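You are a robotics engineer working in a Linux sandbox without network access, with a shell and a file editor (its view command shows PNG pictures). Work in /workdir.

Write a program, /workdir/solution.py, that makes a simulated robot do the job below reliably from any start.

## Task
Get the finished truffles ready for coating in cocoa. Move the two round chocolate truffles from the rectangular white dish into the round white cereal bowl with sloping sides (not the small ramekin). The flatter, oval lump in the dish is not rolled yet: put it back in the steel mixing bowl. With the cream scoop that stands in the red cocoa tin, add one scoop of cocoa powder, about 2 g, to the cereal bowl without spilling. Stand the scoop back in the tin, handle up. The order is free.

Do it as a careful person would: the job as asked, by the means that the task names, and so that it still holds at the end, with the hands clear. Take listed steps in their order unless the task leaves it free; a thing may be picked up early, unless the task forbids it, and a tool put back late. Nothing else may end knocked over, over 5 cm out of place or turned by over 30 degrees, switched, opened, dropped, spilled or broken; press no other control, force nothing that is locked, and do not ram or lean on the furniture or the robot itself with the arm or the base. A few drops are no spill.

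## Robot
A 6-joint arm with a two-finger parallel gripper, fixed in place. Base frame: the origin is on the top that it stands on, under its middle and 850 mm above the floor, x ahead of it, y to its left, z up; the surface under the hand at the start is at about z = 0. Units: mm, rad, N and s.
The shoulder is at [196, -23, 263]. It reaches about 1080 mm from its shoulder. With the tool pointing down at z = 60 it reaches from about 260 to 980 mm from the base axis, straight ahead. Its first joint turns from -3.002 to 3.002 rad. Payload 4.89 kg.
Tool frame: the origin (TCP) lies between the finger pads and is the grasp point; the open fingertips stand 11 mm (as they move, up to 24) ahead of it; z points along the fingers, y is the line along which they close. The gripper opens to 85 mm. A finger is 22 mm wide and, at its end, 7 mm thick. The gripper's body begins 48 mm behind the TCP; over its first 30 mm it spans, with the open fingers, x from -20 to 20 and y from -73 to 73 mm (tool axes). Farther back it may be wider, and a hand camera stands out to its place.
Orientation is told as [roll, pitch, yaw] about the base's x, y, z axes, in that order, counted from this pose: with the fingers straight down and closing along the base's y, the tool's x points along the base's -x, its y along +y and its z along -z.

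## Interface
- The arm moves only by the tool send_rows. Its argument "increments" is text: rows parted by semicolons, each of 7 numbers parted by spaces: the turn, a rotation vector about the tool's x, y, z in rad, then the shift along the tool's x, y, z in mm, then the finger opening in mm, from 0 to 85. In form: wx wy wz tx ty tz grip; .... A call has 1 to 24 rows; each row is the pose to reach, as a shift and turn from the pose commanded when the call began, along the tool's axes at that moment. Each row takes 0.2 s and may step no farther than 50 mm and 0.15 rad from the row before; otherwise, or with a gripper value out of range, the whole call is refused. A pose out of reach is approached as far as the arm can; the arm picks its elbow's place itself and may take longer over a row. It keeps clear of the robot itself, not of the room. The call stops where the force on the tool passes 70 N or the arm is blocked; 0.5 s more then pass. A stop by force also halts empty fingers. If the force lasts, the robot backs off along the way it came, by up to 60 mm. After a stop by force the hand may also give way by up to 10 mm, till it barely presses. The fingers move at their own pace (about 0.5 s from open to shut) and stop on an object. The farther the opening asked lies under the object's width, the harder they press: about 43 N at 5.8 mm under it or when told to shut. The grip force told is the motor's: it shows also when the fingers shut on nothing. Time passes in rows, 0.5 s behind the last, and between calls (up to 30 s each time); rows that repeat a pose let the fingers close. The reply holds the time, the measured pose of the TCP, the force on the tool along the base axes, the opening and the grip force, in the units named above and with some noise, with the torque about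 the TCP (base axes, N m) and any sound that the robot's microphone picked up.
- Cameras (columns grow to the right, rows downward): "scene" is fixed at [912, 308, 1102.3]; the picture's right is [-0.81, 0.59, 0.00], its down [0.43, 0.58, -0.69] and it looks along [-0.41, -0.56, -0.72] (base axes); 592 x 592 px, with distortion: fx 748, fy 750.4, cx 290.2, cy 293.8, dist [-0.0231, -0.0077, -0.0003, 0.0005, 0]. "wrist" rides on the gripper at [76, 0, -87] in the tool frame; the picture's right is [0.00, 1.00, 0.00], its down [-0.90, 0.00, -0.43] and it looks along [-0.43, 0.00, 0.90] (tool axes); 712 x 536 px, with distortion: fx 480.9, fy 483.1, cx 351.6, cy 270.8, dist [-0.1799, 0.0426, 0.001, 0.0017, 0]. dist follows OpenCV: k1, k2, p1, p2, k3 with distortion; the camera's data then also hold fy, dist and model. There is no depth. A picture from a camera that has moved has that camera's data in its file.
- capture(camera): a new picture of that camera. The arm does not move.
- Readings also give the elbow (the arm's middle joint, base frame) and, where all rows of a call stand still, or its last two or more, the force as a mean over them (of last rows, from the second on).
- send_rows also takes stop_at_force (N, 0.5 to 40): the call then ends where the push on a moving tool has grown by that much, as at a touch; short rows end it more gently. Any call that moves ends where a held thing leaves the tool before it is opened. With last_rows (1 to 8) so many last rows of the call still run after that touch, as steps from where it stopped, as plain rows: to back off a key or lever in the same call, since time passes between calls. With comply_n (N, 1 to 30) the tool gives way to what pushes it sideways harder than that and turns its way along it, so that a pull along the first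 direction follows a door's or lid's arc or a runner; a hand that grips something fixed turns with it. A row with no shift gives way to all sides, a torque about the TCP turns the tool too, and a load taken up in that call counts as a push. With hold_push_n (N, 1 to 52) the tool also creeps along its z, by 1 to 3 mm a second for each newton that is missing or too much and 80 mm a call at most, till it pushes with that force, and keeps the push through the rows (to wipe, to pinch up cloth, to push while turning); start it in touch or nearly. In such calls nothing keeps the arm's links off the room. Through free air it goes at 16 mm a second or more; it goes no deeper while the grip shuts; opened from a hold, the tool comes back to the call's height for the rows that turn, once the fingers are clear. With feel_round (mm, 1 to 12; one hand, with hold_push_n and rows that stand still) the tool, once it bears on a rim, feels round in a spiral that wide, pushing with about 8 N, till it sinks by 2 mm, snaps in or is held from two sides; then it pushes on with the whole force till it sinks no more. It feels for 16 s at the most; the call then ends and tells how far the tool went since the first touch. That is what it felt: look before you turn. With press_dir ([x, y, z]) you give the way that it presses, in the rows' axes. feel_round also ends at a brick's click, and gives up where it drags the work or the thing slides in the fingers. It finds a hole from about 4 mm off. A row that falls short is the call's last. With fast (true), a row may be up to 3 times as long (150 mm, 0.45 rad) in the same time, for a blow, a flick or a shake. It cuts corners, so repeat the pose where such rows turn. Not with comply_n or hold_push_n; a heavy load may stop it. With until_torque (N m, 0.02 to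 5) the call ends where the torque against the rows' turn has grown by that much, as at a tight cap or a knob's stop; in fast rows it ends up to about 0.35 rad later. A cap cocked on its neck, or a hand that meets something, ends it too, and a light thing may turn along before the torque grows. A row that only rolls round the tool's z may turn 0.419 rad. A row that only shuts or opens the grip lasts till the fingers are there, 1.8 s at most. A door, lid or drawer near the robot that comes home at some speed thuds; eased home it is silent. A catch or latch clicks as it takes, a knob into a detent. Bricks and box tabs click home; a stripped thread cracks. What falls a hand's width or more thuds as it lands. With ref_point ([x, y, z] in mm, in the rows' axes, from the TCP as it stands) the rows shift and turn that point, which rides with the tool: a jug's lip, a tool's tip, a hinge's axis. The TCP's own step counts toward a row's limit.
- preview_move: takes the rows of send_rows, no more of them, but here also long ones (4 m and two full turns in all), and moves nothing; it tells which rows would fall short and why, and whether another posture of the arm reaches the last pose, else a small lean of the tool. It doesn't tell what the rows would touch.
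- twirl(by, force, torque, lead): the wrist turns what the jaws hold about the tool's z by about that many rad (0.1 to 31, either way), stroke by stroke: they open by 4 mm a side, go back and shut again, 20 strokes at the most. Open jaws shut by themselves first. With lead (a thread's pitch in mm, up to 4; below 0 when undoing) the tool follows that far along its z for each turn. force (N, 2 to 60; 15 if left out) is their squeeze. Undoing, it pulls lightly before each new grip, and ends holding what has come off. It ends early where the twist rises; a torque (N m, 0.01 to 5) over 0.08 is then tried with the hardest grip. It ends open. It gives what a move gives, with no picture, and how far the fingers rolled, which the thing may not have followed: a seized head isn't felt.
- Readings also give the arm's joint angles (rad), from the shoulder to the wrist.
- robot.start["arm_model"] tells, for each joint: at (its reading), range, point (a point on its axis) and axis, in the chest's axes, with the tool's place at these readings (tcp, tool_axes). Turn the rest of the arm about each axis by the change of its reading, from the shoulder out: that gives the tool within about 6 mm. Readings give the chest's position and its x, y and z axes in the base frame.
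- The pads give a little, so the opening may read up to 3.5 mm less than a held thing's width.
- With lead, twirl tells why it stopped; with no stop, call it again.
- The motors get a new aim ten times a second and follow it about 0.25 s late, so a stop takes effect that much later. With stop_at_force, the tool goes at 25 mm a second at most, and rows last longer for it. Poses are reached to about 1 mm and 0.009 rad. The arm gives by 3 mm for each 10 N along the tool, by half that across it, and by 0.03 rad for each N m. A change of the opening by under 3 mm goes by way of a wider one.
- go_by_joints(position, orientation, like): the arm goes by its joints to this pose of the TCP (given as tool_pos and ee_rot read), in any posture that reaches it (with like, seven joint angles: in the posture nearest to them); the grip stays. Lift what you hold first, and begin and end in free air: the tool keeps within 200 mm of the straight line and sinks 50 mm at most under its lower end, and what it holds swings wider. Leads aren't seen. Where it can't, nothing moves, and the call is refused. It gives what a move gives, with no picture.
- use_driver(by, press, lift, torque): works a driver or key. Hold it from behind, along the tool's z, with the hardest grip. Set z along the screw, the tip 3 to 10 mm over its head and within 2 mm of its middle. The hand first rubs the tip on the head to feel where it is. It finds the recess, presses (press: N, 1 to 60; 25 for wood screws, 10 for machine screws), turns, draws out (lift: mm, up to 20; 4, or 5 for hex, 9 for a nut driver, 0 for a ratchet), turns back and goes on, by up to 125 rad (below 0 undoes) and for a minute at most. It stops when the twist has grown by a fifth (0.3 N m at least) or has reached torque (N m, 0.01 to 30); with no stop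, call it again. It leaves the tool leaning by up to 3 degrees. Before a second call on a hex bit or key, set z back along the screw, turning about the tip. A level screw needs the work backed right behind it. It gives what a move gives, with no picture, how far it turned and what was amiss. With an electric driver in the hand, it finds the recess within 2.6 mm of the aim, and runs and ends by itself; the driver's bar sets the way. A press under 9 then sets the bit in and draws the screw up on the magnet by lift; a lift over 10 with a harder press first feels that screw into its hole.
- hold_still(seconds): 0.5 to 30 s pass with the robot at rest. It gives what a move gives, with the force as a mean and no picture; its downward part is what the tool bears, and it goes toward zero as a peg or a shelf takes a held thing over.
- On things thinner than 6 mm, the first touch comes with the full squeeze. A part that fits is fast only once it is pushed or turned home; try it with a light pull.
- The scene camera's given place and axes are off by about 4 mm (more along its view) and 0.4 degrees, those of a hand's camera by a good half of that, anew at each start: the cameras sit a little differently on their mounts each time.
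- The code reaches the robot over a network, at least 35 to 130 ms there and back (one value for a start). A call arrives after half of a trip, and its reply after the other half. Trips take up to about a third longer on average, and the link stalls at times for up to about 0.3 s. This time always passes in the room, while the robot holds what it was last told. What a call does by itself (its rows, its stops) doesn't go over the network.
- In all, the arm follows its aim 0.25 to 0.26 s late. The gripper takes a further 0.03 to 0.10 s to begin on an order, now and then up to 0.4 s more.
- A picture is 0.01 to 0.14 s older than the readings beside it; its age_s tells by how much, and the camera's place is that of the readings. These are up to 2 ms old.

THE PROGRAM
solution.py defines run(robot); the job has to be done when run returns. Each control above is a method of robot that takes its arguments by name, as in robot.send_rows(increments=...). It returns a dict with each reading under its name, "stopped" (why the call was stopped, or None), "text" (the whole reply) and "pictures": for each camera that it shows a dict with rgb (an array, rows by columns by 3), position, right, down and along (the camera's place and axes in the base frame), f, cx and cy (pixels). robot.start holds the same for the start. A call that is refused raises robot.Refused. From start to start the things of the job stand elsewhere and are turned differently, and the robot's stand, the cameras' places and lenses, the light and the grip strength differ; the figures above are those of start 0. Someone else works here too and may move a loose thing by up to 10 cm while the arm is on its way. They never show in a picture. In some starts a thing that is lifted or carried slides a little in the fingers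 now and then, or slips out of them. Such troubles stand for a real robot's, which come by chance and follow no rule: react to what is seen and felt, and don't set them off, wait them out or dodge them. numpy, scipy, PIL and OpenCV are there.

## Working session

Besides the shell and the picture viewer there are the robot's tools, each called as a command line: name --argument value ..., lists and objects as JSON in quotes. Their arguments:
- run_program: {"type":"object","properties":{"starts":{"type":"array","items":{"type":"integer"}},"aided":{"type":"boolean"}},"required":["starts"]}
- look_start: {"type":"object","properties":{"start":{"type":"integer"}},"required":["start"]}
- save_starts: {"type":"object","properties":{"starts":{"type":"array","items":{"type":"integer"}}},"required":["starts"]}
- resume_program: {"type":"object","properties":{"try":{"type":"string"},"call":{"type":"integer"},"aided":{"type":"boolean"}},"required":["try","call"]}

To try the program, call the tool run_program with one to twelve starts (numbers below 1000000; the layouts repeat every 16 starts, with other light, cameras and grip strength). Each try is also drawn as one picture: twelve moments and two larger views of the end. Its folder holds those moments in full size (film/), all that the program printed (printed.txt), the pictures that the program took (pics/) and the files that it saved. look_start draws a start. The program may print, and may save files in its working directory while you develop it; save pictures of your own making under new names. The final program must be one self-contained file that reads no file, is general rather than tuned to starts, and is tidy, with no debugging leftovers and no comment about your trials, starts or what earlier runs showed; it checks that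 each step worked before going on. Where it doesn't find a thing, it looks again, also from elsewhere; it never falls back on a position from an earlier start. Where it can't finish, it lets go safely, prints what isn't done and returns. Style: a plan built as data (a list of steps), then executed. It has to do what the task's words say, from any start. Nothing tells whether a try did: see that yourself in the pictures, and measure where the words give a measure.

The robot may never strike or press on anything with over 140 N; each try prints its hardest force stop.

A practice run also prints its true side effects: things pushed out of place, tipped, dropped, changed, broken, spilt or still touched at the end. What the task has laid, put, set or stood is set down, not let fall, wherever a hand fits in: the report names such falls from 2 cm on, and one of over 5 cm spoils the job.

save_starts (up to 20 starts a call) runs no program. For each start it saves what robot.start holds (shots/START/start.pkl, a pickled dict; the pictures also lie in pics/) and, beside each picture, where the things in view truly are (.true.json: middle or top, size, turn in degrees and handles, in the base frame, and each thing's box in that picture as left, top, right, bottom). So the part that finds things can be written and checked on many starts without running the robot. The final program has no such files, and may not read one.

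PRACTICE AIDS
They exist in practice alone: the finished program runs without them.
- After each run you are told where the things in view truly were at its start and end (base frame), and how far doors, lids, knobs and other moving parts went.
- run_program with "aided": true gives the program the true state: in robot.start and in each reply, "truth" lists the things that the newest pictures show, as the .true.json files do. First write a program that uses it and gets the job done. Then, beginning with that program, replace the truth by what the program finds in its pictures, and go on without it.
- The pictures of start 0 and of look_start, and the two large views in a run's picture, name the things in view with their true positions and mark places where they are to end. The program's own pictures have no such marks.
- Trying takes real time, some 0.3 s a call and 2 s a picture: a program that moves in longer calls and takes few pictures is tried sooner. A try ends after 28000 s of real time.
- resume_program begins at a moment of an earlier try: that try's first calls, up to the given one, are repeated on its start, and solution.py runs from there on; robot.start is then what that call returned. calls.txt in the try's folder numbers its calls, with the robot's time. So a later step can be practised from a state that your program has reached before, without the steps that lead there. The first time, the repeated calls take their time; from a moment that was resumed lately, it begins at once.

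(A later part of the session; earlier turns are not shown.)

View /workdir/v/a.png

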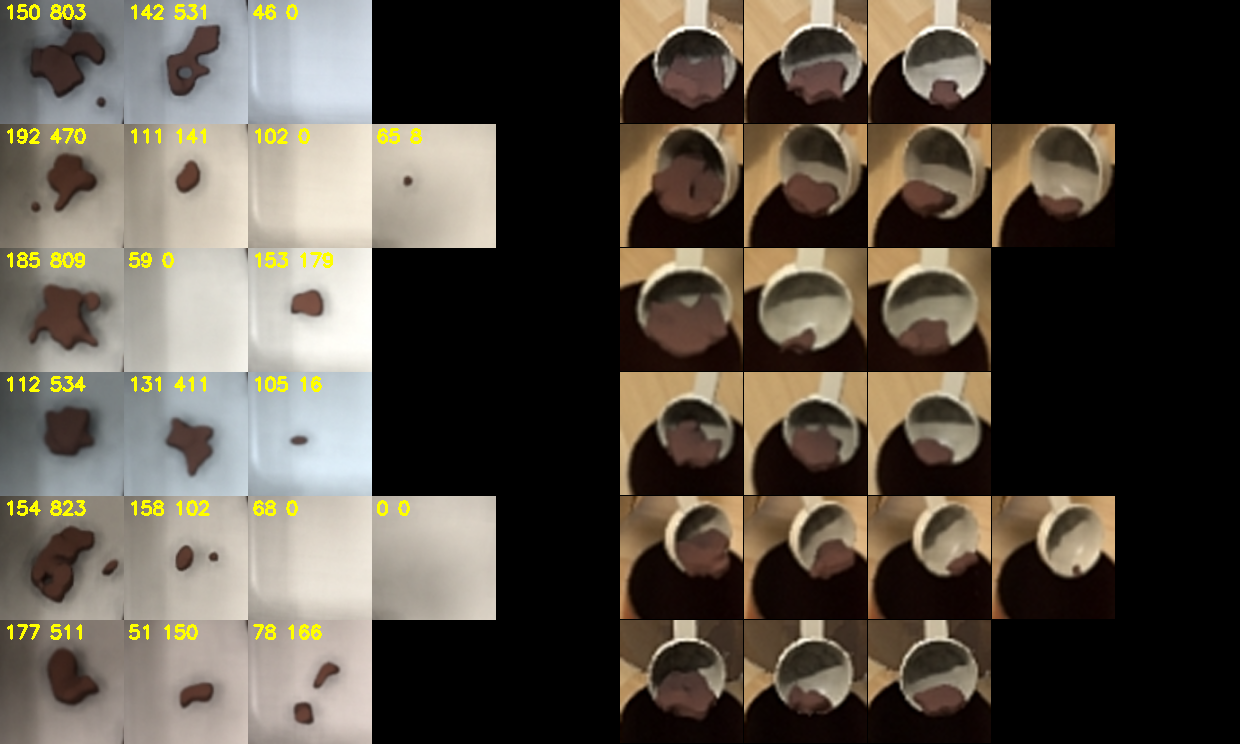

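```bash
cd /workdir && cat mk.sh && wc -l p*.py && cat p1_head.py p3_arm.py
```

```text
#!/bin/bash
cd /workdir; cat p1_head.py p2_vision.py p3_arm.py p4_job.py "$@" > solution.py; python3 -m py_compile solution.py && python3 -m pyflakes solution.py 2>/dev/null; wc -l solution.py
  116 p1_head.py
  314 p2_vision.py
  119 p3_arm.py
  542 p4_job.py
 1091 total
"""Sort the truffles and the lump into their bowls and add a scoop of cocoa.

The job is the list PLAN at the end of this file. Lengths are in mm, angles in
degrees and places in the base frame, unless a name says otherwise.
"""
from contextlib import suppress
from dataclasses import dataclass, replace
from itertools import chain, product

import cv2
import numpy as np
from scipy.ndimage import grey_opening, median_filter
from scipy.spatial.transform import Rotation

X, Y, Z = np.eye(3)


class Trouble(Exception):
    """A step did not go as it should."""


class OutOfReach(Trouble):
    """The arm fell short of its aim."""


def turn(axis, degrees):
    return Rotation.from_rotvec(np.radians(degrees) * axis).as_matrix()


def bearing(vector):
    return np.degrees(np.arctan2(vector[1], vector[0]))


def toward(degrees):
    return np.array([np.cos(np.radians(degrees)), np.sin(np.radians(degrees))])


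def wrap(degrees):
    return (degrees + 180) % 360 - 180


def at(xy, z):
    return np.array([xy[0], xy[1], z], float)


def apart(a, b):
    return float(np.linalg.norm(np.subtract(a, b)))


# ------------------------------------------------------------------ the things

@dataclass(frozen=True, eq=False)
class Vessel:
    """An open vessel whose rim is a rounded rectangle (or a circle)."""
    name: str
    half: tuple            # half length and half width of the rim
    corner: float          # radius of the rim's corners
    height: float
    top: float             # height of the tallest thing that stands in it
    floor: float           # height of the floor inside
    floor_inset: float     # from the rim's outer edge to the edge of the floor
    brightness: tuple      # range of the inside's brightness
    saturation: tuple      # range of the inside's colour saturation
    xy: np.ndarray = None
    angle: float = 0.0
    scale: float = 1.0     # size as seen over true size

    @property
    def is_round(self):
        return self.half[0] == self.corner

    def outline(self):
        """Evenly spaced points of the rim in its own axes, and their normals."""
        angles = np.linspace(0, 2 * np.pi, 240, endpoint=False) + np.pi / 240
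        normals = np.c_[np.cos(angles), np.sin(angles)]
        dense = np.sign(normals) * np.subtract(self.half, self.corner) + self.corner * normals
        dense = np.vstack([dense, dense[0]])
        length = np.r_[0, np.cumsum(np.linalg.norm(np.diff(dense, axis=0), axis=1))]
        even = np.linspace(0, length[-1], 120, endpoint=False)
        points = np.c_[np.interp(even, length, dense[:, 0]), np.interp(even, length, dense[:, 1])]
        along = np.roll(points, -1, 0) - np.roll(points, 1, 0)
        along /= np.linalg.norm(along, axis=1, keepdims=True)
        return points, np.c_[along[:, 1], -along[:, 0]]

    def outside(self, points):
        """How far points lie outside the rim, seen from above (below 0: inside)."""
        local = (np.asarray(points)[..., :2] - self.xy) @ turn(Z, self.angle)[:2, :2]
        over = np.abs(local) - np.subtract(self.half, self.corner)
        return np.linalg.norm(np.maximum(over, 0), axis=-1) + np.minimum(over.max(-1), 0) - self.corner

    def clearance(self, points, inside):
        """Rough distance to the sloping wall from points that are to stay inside it, or outside."""
        depth = np.clip((self.height - points[:, 2]) / (self.height - self.floor), 0, 1)
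        outside, slope = self.outside(points), self.floor_inset - 6
        sideways = -outside - 6 - depth * slope if inside else outside + depth ** 2 * slope
        above = points[:, 2] - self.height
        return np.where(above > 0, np.hypot(np.maximum(sideways, 0), above), sideways)


DISH = Vessel("dish", (136, 113), 30, 52, 52, 4, 30, (105, 255), (0, 0.3))
BOWL = Vessel("cereal bowl", (74.8, 74.8), 74.8, 68, 68, 7, 42, (120, 255), (0, 0.3))
STEEL = Vessel("mixing bowl", (122, 122), 122, 110, 110, 7, 60, (45, 200), (0, 0.3))
TIN = Vessel("cocoa tin", (38.5, 38.5), 38.5, 148, 192, 4, 6, (0, 70), (0.2, 1))
PROCESSOR = Vessel("food processor bowl", (97, 97), 97, 147, 170, 4, 15, (50, 255), (0.25, 1))
VESSELS = (DISH, BOWL, STEEL, TIN, PROCESSOR)

TRUFFLE_RADIUS = 16
LUMP_ELONGATION = 1.28  # length over width; the rolled truffles stay below it

RING_RADIUS = 14.5      # of the middle line of the ring that ends the scoop's handle
RING_TUBE = 5.0
CUP_REACH = 150.0       # from the middle of the ring to the middle of the cup
CUP_RADIUS = 21

CAMERA_OUT, CAMERA_BACK = 76, 87    # the wrist camera's place from the TCP
FINGERTIP_ROW = 0.58                # share of the wrist picture's height that the fingers leave free


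# ---------------------------------------------------------------------- moving

FINGERS_DOWN = np.diag([-1.0, 1.0, -1.0])
WIDE_OPEN = 85
CLEAR_Z = 245           # with the TCP this high the fingers pass over everything


def pose(point, yaw, roll=0.0):
    return np.r_[point, roll, 0.0, yaw]


def axes_of(target):
    return Rotation.from_euler("xyz", target[3:], degrees=True).as_matrix() @ FINGERS_DOWN


def drawn_back(target, distance):
    """The pose moved back along its own fingers."""
    return target - np.r_[distance * axes_of(target)[:, 2], 0, 0, 0]


def usable_yaws(xy, yaw, period):
    """The yaws that differ from yaw by whole periods and that the wrist can take over a place."""
    middle = bearing(xy) - 12
    return [y for y in yaw % period + period * np.arange(-360 // period, 360 // period) if abs(y - middle) < 150]


def hand_outline(opening):
    """Points on the outside of the fingers, the gripper's body and the camera, in tool axes."""
    gap = opening / 2
    sections = ((11, gap + 7, 21), (11, gap + 9, 0), (11, gap + 16, -15), (11, gap + 26, -30),
                (20, 73, -48), (38, 60, -78), (38, 38, -130))
    points = [(i * x, j * y, z) for x, y, z in sections for i in (-1, 1) for j in (-1, 1)]
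    return np.array(points + [(CAMERA_OUT + 22, y, 22 - CAMERA_BACK) for y in (-22, 22)], float)


class Hand:
    """The arm, steered by poses (x, y, z, roll, pitch, yaw) of the TCP or of a held tool's tip."""

    def __init__(self, robot):
        self.robot = robot
        self.opening = WIDE_OPEN
        self.camera_error = np.zeros(3)
        self.steer()
        self.read(robot.start)

    def read(self, reply, aim=None):
        """Take the readings. Rows count from the commanded place, which is the aim unless the arm stopped."""
        self.tcp = np.array(reply["tool_pos"], float)
        reached = aim is not None and not reply["stopped"] and apart(aim, self.tcp) < 4
        self.commanded = aim + 0.3 * (self.tcp - aim) if reached else self.tcp
        self.axes = Rotation.from_euler("xyz", reply["ee_rot"]).as_matrix() @ FINGERS_DOWN
        self.width = reply["width"]
        self.wrist_yaw = np.degrees(reply["joint angles"][0] - reply["joint angles"][-1])

    def steer(self, tip=(0, 0, 0)):
        """From now on, poses are those of this point in tool axes and of the line to it."""
        self.tip = np.array(tip, float)
        self.swing = turn(Y, np.degrees(np.arctan2(tip[0], tip[2])))

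    @property
    def pose(self):
        roll, pitch, yaw = Rotation.from_matrix(self.axes @ self.swing @ FINGERS_DOWN).as_euler("xyz", degrees=True)
        yaw = self.wrist_yaw + wrap(yaw - self.wrist_yaw)
        return np.r_[self.commanded + self.axes @ self.tip, roll, pitch, yaw]

    def tool_at(self, target):
        axes = axes_of(target) @ self.swing.T
        return target[:3] - axes @ self.tip, axes

    def row(self, target):
        tcp, axes = self.tool_at(target)
        numbers = np.r_[Rotation.from_matrix(self.axes.T @ axes).as_rotvec(), (tcp - self.commanded) @ self.axes]
        return " ".join(f"{number:.4f}" for number in numbers) + f" {self.opening:.1f}"

    def move(self, *targets, stride=44, guard=None):
        """Go through the poses in straight lines. With a guard in N, tell whether a touch ended it."""
        path, last = [], self.pose
        for target in targets:
            rows = max(apart(last[:3], target[:3]) / stride, apart(last[3:], target[3:]) / min(7.5, stride / 3.5))
            path += list(np.linspace(last, target, int(rows) + 2)[1:])
            last = target
        options = {"stop_at_force": guard} if guard else {}
        for first in range(0, len(path), 22):
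            part = path[first:first + 22]
            reply = self.robot.send_rows(increments="; ".join(map(self.row, part + part[-1:] * 2)), **options)
            aim = self.tool_at(part[-1])[0]
            self.read(reply, aim)
            if reply["stopped"]:
                if guard and "as much as was asked" in reply["stopped"]:
                    return True
                raise Trouble(reply["stopped"])
            if apart(self.tcp, aim) > 8 or apart(self.pose[3:], part[-1][3:]) > 3:
                raise OutOfReach("the arm did not reach its aim")
        return False

    def shift(self, by, **options):
        return self.move(self.pose + np.r_[by, 0, 0, 0], **options)

    def grip(self, opening):
        self.opening = float(np.clip(opening, 0, WIDE_OPEN))
        rows = "; ".join([f"0 0 0 0 0 0 {self.opening:.1f}"] * 3)
        self.read(self.robot.send_rows(increments=rows), self.commanded)

    def squeeze(self, opening):
        """Close by a millimetre a row, so as not to overshoot into something soft; tell whether it holds."""
        self.opening = float(opening)
        steps = min(int(self.width - opening), 12)
        rows = (f"0 0 0 0 0 0 {opening + max(left, 0):.1f}" for left in range(steps, -3, -1))
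        reply = self.robot.send_rows(increments="; ".join(rows))
        self.read(reply, self.commanded)
        return not reply["stopped"]

    def look(self):
        return View(self.robot.capture(camera="wrist")["pictures"]["wrist"], self.axes @ self.camera_error)

    def nearest_yaw(self, xy, yaw, period):
        return min(usable_yaws(xy, yaw, period) or [wrap(yaw)], key=lambda y: abs(y - self.pose[5]))
```

```bash
cd /workdir && cat p4_job.py
```

```text
# --------------------------------------------------------------------- the job

LOOK_HEIGHT = {DISH: 250, BOWL: 130, STEEL: 160, TIN: 120}    # of the TCP over the rim

SPARE_OPENING = 16      # by which the open fingers are wider than a piece

CARRY_ROLL = 30         # the scoop's lean from upright with the cup's mouth turned up
POUR_ROLL = -45
DRAW_ROLL = 12
STAND_ROLL = 14
LAY_ROLL = 50
CUP_CLEAR_Z = 200       # with its middle this high the cup passes over everything
POUR_Z = 72
LEAST_HEAP = 60         # square mm of cocoa over the cup's rim


@dataclass(frozen=True)
class Sort:
    """How one sort of piece is gripped."""
    middle: float          # height of its middle
    ahead: float           # of its middle from the TCP
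    widest: float
    squeeze: float

    def grip_pose(self, piece, floor, lean, yaw):
        z = floor + self.middle + 11 * abs(np.sin(np.radians(lean)))
        return drawn_back(np.r_[piece.xy, z, 0, lean, yaw], self.ahead)


TRUFFLE = Sort(middle=TRUFFLE_RADIUS, ahead=11, widest=34, squeeze=4)
LUMP = Sort(middle=12, ahead=13, widest=48, squeeze=5)


@dataclass
class Load:
    """A piece in the fingers."""
    source: np.ndarray     # the pose in which it was gripped
    lift: float            # from its underside up to the TCP
    width: float
    extent: np.ndarray     # where it showed between the pads after the lift


class Job:
    def __init__(self, robot):
        self.robot = robot
        self.hand = Hand(robot)
        self.home = self.hand.pose
        self.known = {}          # vessel kind -> the vessel where it was last seen
        self.load = None
        self.losses = []         # places over which a piece left the fingers
        self.misses = 0          # grips made since the last piece was set down
        self.lump_is_back = False
        self.brown = 0.0         # area covered in the cereal bowl before the cocoa
        self.has_scoop = False
        self.scoop_yaw = 0.0     # with which the scoop stood in the tin
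        self.tipped = False      # whether the scoop has been tipped over the cereal bowl

    # Finding the vessels

    def spot(self, view, kind, around, reach):
        """Note and return a vessel if the picture shows it."""
        others = [vessel for other, vessel in self.known.items() if other not in (kind, PROCESSOR)]
        found = find_vessel(view, kind, around, reach, others)
        if found:
            self.known[kind] = found
        return found

    def survey(self, picture=None, kinds=VESSELS):
        view = View(picture or self.robot.start["pictures"]["scene"])
        for kind in kinds:
            self.spot(view, kind, view.on_plane(view.matrix[:2, 2], 0)[0, :2], 750)

    def travel(self, target):
        """Go up, across and down to a pose; a held piece is kept as low as the way allows."""
        start = self.hand.pose
        z = CUP_CLEAR_Z if self.has_scoop else CLEAR_Z
        if self.load and TIN in self.known:
            way = np.linspace(start[:2], target[:2], 30)
            z = 48 + max([BOWL.top] + [v.top for v in self.known.values() if v.outside(way).min() < 100])
        if not self.has_scoop and apart(start[:2], target[:2]) < 50 and apart(start[3:], target[3:]) < 20:
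            z = 0
        up, over = start.copy(), target.copy()
        up[2], over[2] = max(start[2], z), max(target[2], z)
        corners = [corner for corner, end in ((up, start), (over, target)) if corner[2] > end[2] + 1]
        self.hand.move(*corners, target, stride=16 if self.has_scoop else 30 if self.load else 44)

    def look_at(self, xy, z, height, yaw=None):
        """A picture of the place (xy, z) with the hand at a height above it, or as near as it gets."""
        if self.has_scoop:
            target = pose(at(xy, CUP_CLEAR_Z), self.hand.pose[5] if yaw is None else yaw, CARRY_ROLL)
        else:
            yaw = bearing(xy) - 45 if yaw is None else yaw
            back = 0.3 * (height + CAMERA_BACK) - CAMERA_OUT
            target = pose(at(xy - back * toward(yaw), z + height), yaw)
        with suppress(OutOfReach):
            self.travel(target)
        return self.hand.look()

    def stand_clear(self):
        """Go back to where the hand began, which is out of the way."""
        if self.has_scoop:
            self.travel(pose(at(self.home, CUP_CLEAR_Z), self.home[5], CARRY_ROLL))
        else:
            self.travel(self.home)

    def places_to_look(self, kind):
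        """Places and heights from which to look for a vessel, the likeliest first."""
        if kind in self.known:
            yield self.known[kind].xy, 60 if self.load and kind is BOWL else LOOK_HEIGHT[kind]
            yield self.known[kind].xy, 360 - kind.height
        self.known.pop(kind, None)
        self.stand_clear()
        self.survey(self.robot.capture(camera="scene")["pictures"]["scene"], [kind])
        if kind in self.known:
            yield self.known[kind].xy, 340 - kind.height
        for radius, angles in ((520, range(-76, 51, 25)), (760, range(40, -81, -20))):
            for angle in angles:
                yield radius * toward(angle), 380 - kind.height

    def locate(self, kind, yaw=None):
        """Hover over a vessel; return it and the picture that shows it."""
        for xy, height in self.places_to_look(kind):
            for _ in range(3):
                view = self.look_at(xy, kind.height, height, yaw)
                found = self.spot(view, kind, xy, 180)
                if not found:
                    break
                if apart(found.xy, xy) < 25:
                    return found, view
                xy = found.xy
        raise Trouble(f"the {kind.name} is not to be seen")

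    def confirm(self, kind):
        """Take a picture and return it if it shows the vessel's rim where it was last seen."""
        view = self.hand.look()
        found, share = fit_rim(view, self.known[kind])
        if share < 0.45 or apart(found.xy, self.known[kind].xy) > 6:
            raise Trouble(f"the {kind.name} is not where it was")
        return view

    def align_camera(self):
        """Measure the wrist camera's mounting error by seeing the cereal bowl from two sides."""
        self.hand.camera_error = np.zeros(3)
        bowl, _ = self.locate(BOWL)
        yaw, middles, rises = self.hand.nearest_yaw(bowl.xy, bearing(bowl.xy) - 100, 360), [], []
        for side in (yaw + 180, yaw):
            view = self.look_at(bowl.xy, BOWL.height, 150, side)
            seen = find_vessel(view, BOWL, bowl.xy, 30)
            if not seen:
                raise Trouble("the cereal bowl is not where it was")
            middles.append(view.origin[:2] + (seen.xy - view.origin[:2]) / seen.scale)
            rises.append((view.origin[2] - BOWL.height) * (1 / seen.scale - 1))
        error = at((middles[0] - middles[1]) / 2, np.mean(rises))
        if np.linalg.norm(error[:2]) > 12 or abs(rises[0] - rises[1]) > 5:
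            raise Trouble("the two looks at the cereal bowl disagree")
        self.hand.camera_error = error @ self.hand.axes
        self.known[BOWL] = replace(bowl, xy=np.mean(middles, axis=0))

    # The pieces of chocolate

    def pieces_in(self, kind):
        vessel, view = self.locate(kind)
        pieces = find_pieces(view, vessel.xy, kind.floor + TRUFFLE_RADIUS, np.hypot(*kind.half))
        return [piece for piece in pieces if vessel.outside(piece.xy) < -15]

    def strays(self):
        """Look by look, the pieces that lie on the table where one was lost or round the dish."""
        for xy in self.losses + [self.known[DISH].xy + 130 * toward(angle) for angle in (90, 180, 270, 0)]:
            xy = xy * min(1, 880 / np.linalg.norm(xy))
            yield [piece for piece in find_pieces(self.look_at(xy, 0, 300), xy, TRUFFLE_RADIUS, 220)
                   if piece.shade < 0.42 and piece.fit > 0.8
                   and all(vessel.outside(piece.xy) > -15 for vessel in self.known.values())]

    def room(self, target, opening, pieces=()):
        """How near the hand comes to a vessel or a piece when it goes along its fingers to a pose."""
        outline = target[:3] + hand_outline(opening) @ axes_of(target).T
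        swept = np.concatenate([outline - back * axes_of(target)[:, 2] for back in range(0, 111, 10)])
        rooms = [vessel.clearance(swept, vessel.outside(target[:2]) < 0).min() for vessel in self.known.values()]
        for piece in pieces:
            rooms.append(np.linalg.norm(outline[:8, :2] - piece.xy, axis=1).min() - piece.length / 2 - 3)
        return min(rooms)

    def merit(self, target, opening, pieces=()):
        """Room counts most for a pose; then little lean and little turn."""
        turning = abs(target[5] - self.hand.pose[5])
        return min(self.room(target, opening, pieces), 14) - 0.2 * abs(target[4]) - 0.02 * turning

    def plan_grip(self, piece, others, floor, sort):
        """Lean and yaw for a grip: across a flat lump, and from end to end of a truffle that is out of round."""
        def merit(angles):
            width = piece.across(angles[1])
            if sort is LUMP:
                awkward = 0.3 * width + 8 * abs(np.sin(np.radians(2 * (angles[1] - piece.angle))))
            else:
                awkward = -0.5 * width * (piece.elongation > 1.15)
            return self.merit(sort.grip_pose(piece, floor, *angles), width + SPARE_OPENING, others) - awkward
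        return max(product((0, -12, 12, -25, 25), usable_yaws(piece.xy, piece.angle, 10)), key=merit)

    def pick(self, piece, others, floor, sort):
        hand = self.hand
        lean, yaw = self.plan_grip(piece, others, floor, sort)
        target = sort.grip_pose(piece, floor, lean, yaw)
        opening = piece.across(yaw) + SPARE_OPENING
        if self.room(target, opening, others) < 2:
            opening -= SPARE_OPENING / 2
        if floor == 0 and self.room(target, opening) < -3:
            raise Trouble("there is no room for the hand beside the piece")
        hand.opening = opening
        self.travel(drawn_back(target, 103))
        near = find_pieces(hand.look(), piece.xy, floor + sort.middle, 15)
        if not near:
            raise Trouble("the piece is not where it was")
        target, width = sort.grip_pose(near[0], floor, lean, yaw), min(near[0].across(yaw), sort.widest)
        hand.move(drawn_back(target, 73))
        for waypoint in (drawn_back(target, 34), target):
            if hand.move(waypoint, stride=5, guard=4) and apart(hand.tcp, waypoint[:3]) > 4:
                raise Trouble("the fingers met something on the way down")
            if piece_in_hand(hand.look(), target[:3], hand.axes) is None:
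                raise Trouble("the piece is not between the fingers")
        if not hand.squeeze(width - sort.squeeze - min(0.7 * self.misses, 2)):
            hand.grip(opening)
            raise Trouble("the grip did not take")
        self.misses += 1
        self.load = Load(target, hand.tcp[2] - floor, width, None)
        hand.move(drawn_back(hand.pose, 85), stride=15)
        self.load.extent = self.check_load(hand.look())

    def check_load(self, view):
        extent = piece_in_hand(view, self.hand.tcp, self.hand.axes)
        if extent is None:
            raise Trouble("the piece is not in the fingers")
        return extent

    def sag(self, view):
        """How far the held piece has slid down in the fingers since it was lifted."""
        extent = self.check_load(view)
        return 0.0 if self.load.extent is None else float(np.clip((extent - self.load.extent).min(), 0, 15))

    def release(self):
        hand, load = self.hand, self.load
        self.load, self.misses = None, 0
        hand.grip(max(load.width, hand.width + 3) + 5)
        hand.shift(40 * Z, stride=10)
        hand.shift(75 * Z)
        hand.grip(50)

    def fetch(self, sort, choose):
        """Pick up the piece that choose takes out of those in the dish, or else of those on the table."""
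        in_dish = self.pieces_in(DISH)
        for on_table in chain([[]], self.strays()):
            piece = choose(in_dish + on_table)
            if piece:
                others = [other for other in in_dish + on_table if other is not piece]
                return self.pick(piece, others, DISH.floor if piece in in_dish else 0, sort)
        raise Trouble("it is not to be seen")

    def return_lump(self):
        def the_lump(pieces):
            lump = max(pieces, key=lambda piece: piece.elongation, default=None)
            return lump if lump and (len(pieces) > 2 or lump.elongation > LUMP_ELONGATION) else None

        fell_in = self.losses and STEEL in self.known and self.known[STEEL].outside(self.losses[0]) < -20
        if self.load or not fell_in:
            if not self.load:
                self.fetch(LUMP, the_lump)
            self.set_down_lump()
        self.lump_is_back = True

    def set_down_lump(self):
        """Lower the held lump in the middle of the mixing bowl until it touches the mix."""
        hand = self.hand
        steel, view = self.locate(STEEL)
        yaw, lowest = hand.pose[5], STEEL.floor + self.load.lift + self.sag(view)
        hand.move(pose(at(steel.xy, STEEL.height + 50), yaw), stride=30)
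        self.check_load(hand.look())
        hand.move(pose(at(steel.xy, lowest), yaw), stride=5, guard=2.5)
        if hand.tcp[2] > lowest + 40:
            raise Trouble("the hand met something above the mix")
        spot = hand.tcp[:2]
        self.release()
        steel, view = self.locate(STEEL)
        if piece_in_hand(view, hand.tcp, hand.axes) is not None or steel.outside(spot) > -20:
            self.losses.insert(0, spot)
            raise Trouble("the lump did not stay in the mixing bowl")

    def move_truffle(self, count):
        """Bring the number of truffles in the cereal bowl up to count."""
        def a_truffle(pieces):
            rolled = [piece for piece in pieces if self.lump_is_back or piece.elongation < LUMP_ELONGATION]
            return min(rolled, key=lambda piece: piece.elongation, default=None)

        if not self.load:
            if len(self.pieces_in(BOWL)) >= count:
                return
            self.fetch(TRUFFLE, a_truffle)
        self.set_down_truffle()
        if len(self.pieces_in(BOWL)) < count:
            raise Trouble("too few truffles show in the cereal bowl")

    def set_down_truffle(self):
        """Set the held truffle on the bowl's floor, beside the middle and opposite one that lies there."""
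        hand = self.hand
        inside = self.pieces_in(BOWL)
        middle, z = self.known[BOWL].xy, BOWL.floor + self.load.lift + 2
        if inside:
            way = bearing(middle - inside[0].xy)
            spot = inside[0].xy + (inside[0].length / 2 + TRUFFLE_RADIUS + 2) * toward(way)
            spot = middle + (spot - middle) * min(1, 21 / max(apart(spot, middle), 1))
            yaws = usable_yaws(spot, way, 180)
        else:
            spot, yaws = middle, usable_yaws(middle, 0, 10)
        yaw = max(yaws, key=lambda yaw: self.merit(pose(at(spot, z), yaw), self.load.width + 5))
        if not inside:
            spot = middle - (TRUFFLE_RADIUS + 1) * toward(yaw)
        self.travel(pose(at(spot, 125), yaw))
        z += self.sag(self.confirm(BOWL))
        if hand.move(pose(at(spot, 88), yaw), stride=5, guard=2):
            raise Trouble("the hand met something over the bowl")
        self.confirm(BOWL)
        if hand.move(pose(at(spot, z), yaw), stride=5, guard=2.5) and hand.tcp[2] > z + 15:
            raise Trouble("the hand met something above the bowl's floor")
        self.release()

    # The scoop

    def find_scoop(self):
        """The tin, the middle of the scoop's ring above it and the way the cup faces."""
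        tin, from_above = self.locate(TIN)
        self.hand.opening = WIDE_OPEN
        side = bearing(find_ring([from_above], tin)[0][:2] - tin.xy)
        for _ in range(5):
            yaw = self.hand.nearest_yaw(tin.xy, side + 180, 360)
            self.travel(pose(at(tin.xy + 60 * toward(side), CLEAR_Z + 10), yaw))
            ring, heading, fit = find_ring([from_above, self.confirm(TIN)], tin)
            lean = bearing(ring[:2] - tin.xy)
            facing = abs(wrap(lean - side)) < 35
            if facing and fit > 0.52:
                return tin, ring, heading
            side = lean if fit > 0.4 and not facing else side + 100
        raise Trouble("the scoop does not stand in the tin")

    def take_scoop(self):
        hand = self.hand
        tin, ring, heading = self.find_scoop()
        along = handle_direction(ring, heading, tin)
        roll = np.degrees(np.arcsin(along[:2] @ toward(heading)))
        target = pose(ring - 12 * along, hand.nearest_yaw(tin.xy, heading - 90, 360), roll)
        hand.opening = 40
        self.travel(drawn_back(target, 75))
        self.confirm(TIN)
        if hand.move(target, stride=5, guard=3):
            raise Trouble("the fingers met something on the way to the scoop")
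        hand.grip(0)
        if not 5 < hand.width < 13:
            hand.grip(40)
            raise Trouble("the fingers missed the scoop's ring")
        self.has_scoop, self.scoop_yaw = True, target[5]
        hand.steer((CUP_REACH + 12) * along @ hand.axes + 2 * Y)

    def cup_in_tin(self, ahead, z, roll):
        """The pose with the cup at a height in or over the tin, ahead of its middle as the cup faces."""
        return pose(at(self.known[TIN].xy + ahead * toward(self.scoop_yaw + 90), z), self.scoop_yaw, roll)

    def inspect_cup(self):
        """Hold the cup against the tin's dark mouth, note how it sits in the hand and return its heap."""
        hand = self.hand
        target = self.cup_in_tin(-7, TIN.height + 32, 15)
        hand.move(target - np.r_[9 * toward(target[5]), 0, 0, 0, 0], stride=12)
        view = self.confirm(TIN)
        cup = find_cup(view, hand.tcp, hand.axes, hand.tip)
        if cup is None:
            raise Trouble("the scoop's cup is not to be seen")
        hand.steer((cup[0], hand.tip[1], cup[2]))
        return heap_on_cup(view, hand.tcp, hand.axes, cup)

    def lower_cup(self, ahead, roll):
        """Take the cup from over the tin down to its floor."""
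        hand = self.hand
        hand.move(self.cup_in_tin(0, TIN.height + 28, roll), stride=12)
        for z, highest in ((110, 120), (22, 55)):
            hand.move(self.cup_in_tin(ahead, z, roll), stride=5, guard=3)
            if hand.pose[2] > highest:
                raise Trouble("the scoop met something on the way into the tin")
            self.confirm(TIN)

    def draw_up(self):
        """Lift the cup straight up through the cocoa, which fills it."""
        heights = (max(30, self.hand.pose[2]), TIN.height + 25)
        self.hand.move(*(self.cup_in_tin(4.5, z, DRAW_ROLL) for z in heights), stride=8)

    def pour(self):
        hand = self.hand
        hand.move(self.cup_in_tin(4.5, CUP_CLEAR_Z, CARRY_ROLL), stride=10)
        bowl, _ = self.locate(BOWL, bearing(self.known.get(BOWL, self.known[TIN]).xy) - 5)
        yaw = bearing(bowl.xy) - 5
        over, near, inside = (pose(at(bowl.xy, z), yaw, CARRY_ROLL) for z in (CUP_CLEAR_Z, 115, POUR_Z))
        hand.move(over, near, stride=16)
        self.confirm(BOWL)
        if hand.move(inside, stride=5, guard=2):
            hand.shift(10 * Z)
        self.confirm(BOWL)
        place = hand.pose[:3]
        hand.move(pose(place, yaw, 0), stride=16)
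        self.confirm(BOWL)
        self.tipped = True
        for roll in (POUR_ROLL, POUR_ROLL - 12):
            hand.move(pose(place, yaw, roll), stride=16)
            self.robot.hold_still(seconds=0.5)
            if heap_on_cup(hand.look(), hand.tcp, hand.axes, hand.tip) < LEAST_HEAP / 2:
                break
        hand.move(pose(place, yaw, CARRY_ROLL), over, stride=20)

    def add_cocoa(self):
        if self.has_scoop:
            self.locate(TIN, self.scoop_yaw)
        elif self.tipped:
            return
        else:
            self.take_scoop()
            self.draw_up()
        for _ in range(4):
            if self.inspect_cup() > LEAST_HEAP:
                return self.pour()
            if self.tipped:
                return
            self.lower_cup(-5, 9)
            self.hand.move(self.cup_in_tin(6, self.hand.pose[2] + 1, DRAW_ROLL), stride=4)
            self.draw_up()
        raise Trouble("the scoop comes up empty")

    def stand_scoop(self):
        if self.has_scoop:
            self.locate(TIN, self.scoop_yaw)
            self.inspect_cup()
            self.lower_cup(5, STAND_ROLL)
            self.release_scoop()
        self.find_scoop()

    def release_scoop(self):
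        self.has_scoop = False
        self.hand.steer()
        self.hand.grip(30)
        self.hand.move(drawn_back(self.hand.pose, 75), stride=15)
        self.hand.grip(WIDE_OPEN)

    # Checking and getting out of trouble

    def check_dish(self):
        if self.pieces_in(DISH):
            raise Trouble("a piece still lies in the dish")

    def measure_bowl(self):
        bowl, view = self.locate(BOWL)
        return brown_area(view, bowl)

    def note_bowl(self):
        self.brown = self.measure_bowl()

    def check_cocoa(self):
        if not self.tipped or self.measure_bowl() < self.brown + 100:
            raise Trouble("no cocoa shows in the cereal bowl")

    def recover(self):
        """Lift the hand into free air and find out whether it still holds anything."""
        hand = self.hand
        where = hand.tcp[:2].copy()
        hand.grip(hand.opening)
        if self.has_scoop and hand.width < 3:
            self.release_scoop()
        hand.shift(max((CUP_CLEAR_Z if self.has_scoop else 130) - hand.pose[2], 0) * Z, stride=12)
        if self.load and piece_in_hand(hand.look(), hand.tcp, hand.axes) is None:
            self.losses = [where, (where + self.load.source[:2]) / 2] + self.losses[:2]
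            self.load = None
        if not self.load and not self.has_scoop:
            hand.grip(50)

    def put_piece_back(self):
        """Set a held piece down where it was taken."""
        if self.load:
            self.travel(drawn_back(self.load.source, 100))
            self.hand.move(self.load.source, stride=5, guard=2.5)
            self.release()

    def lay_scoop_down(self):
        """Lay a scoop that is still held in the dish."""
        if self.has_scoop:
            dish, _ = self.locate(DISH)
            yaw = bearing(dish.xy) - 5
            self.travel(pose(at(dish.xy, CUP_CLEAR_Z), yaw, LAY_ROLL))
            self.hand.move(pose(at(dish.xy, DISH.floor + 12), yaw, LAY_ROLL), stride=5, guard=2.5)
            self.release_scoop()


@dataclass(frozen=True)
class Step:
    name: str
    action: object
    arguments: tuple = ()
    attempts: int = 5
    let_go: object = None       # frees the hand if every attempt fails


PLAN = [
    Step("find the vessels", Job.survey),
    Step("align the wrist camera", Job.align_camera, attempts=3),
    Step("put the lump back in the mixing bowl", Job.return_lump, let_go=Job.put_piece_back),
    Step("move the first truffle to the cereal bowl", Job.move_truffle, (1,), let_go=Job.put_piece_back),
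    Step("move the second truffle to the cereal bowl", Job.move_truffle, (2,), let_go=Job.put_piece_back),
    Step("see the cereal bowl without cocoa", Job.note_bowl, attempts=2),
    Step("see that the dish is empty", Job.check_dish, attempts=2),
    Step("add a scoop of cocoa to the cereal bowl", Job.add_cocoa),
    Step("stand the scoop back in the tin", Job.stand_scoop, let_go=Job.lay_scoop_down),
    Step("see the cocoa in the cereal bowl", Job.check_cocoa, attempts=2),
    Step("take the hand clear", Job.stand_clear, attempts=2),
]


def attempt(job, name, action, *arguments):
    try:
        action(job, *arguments)
        return True
    except (Trouble, job.robot.Refused) as trouble:
        print(f"{name}: {trouble}")
        return False


def carry_out(job, step):
    for _ in range(step.attempts):
        if attempt(job, step.name, step.action, *step.arguments):
            return True
        attempt(job, "recover", Job.recover)
    if step.let_go:
        attempt(job, "let go", step.let_go)
    return False


def run(robot):
    job = Job(robot)
    undone = [step.name for step in PLAN if not carry_out(job, step)]
    print("Not done: " + "; ".join(undone) if undone else "All done.")
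```

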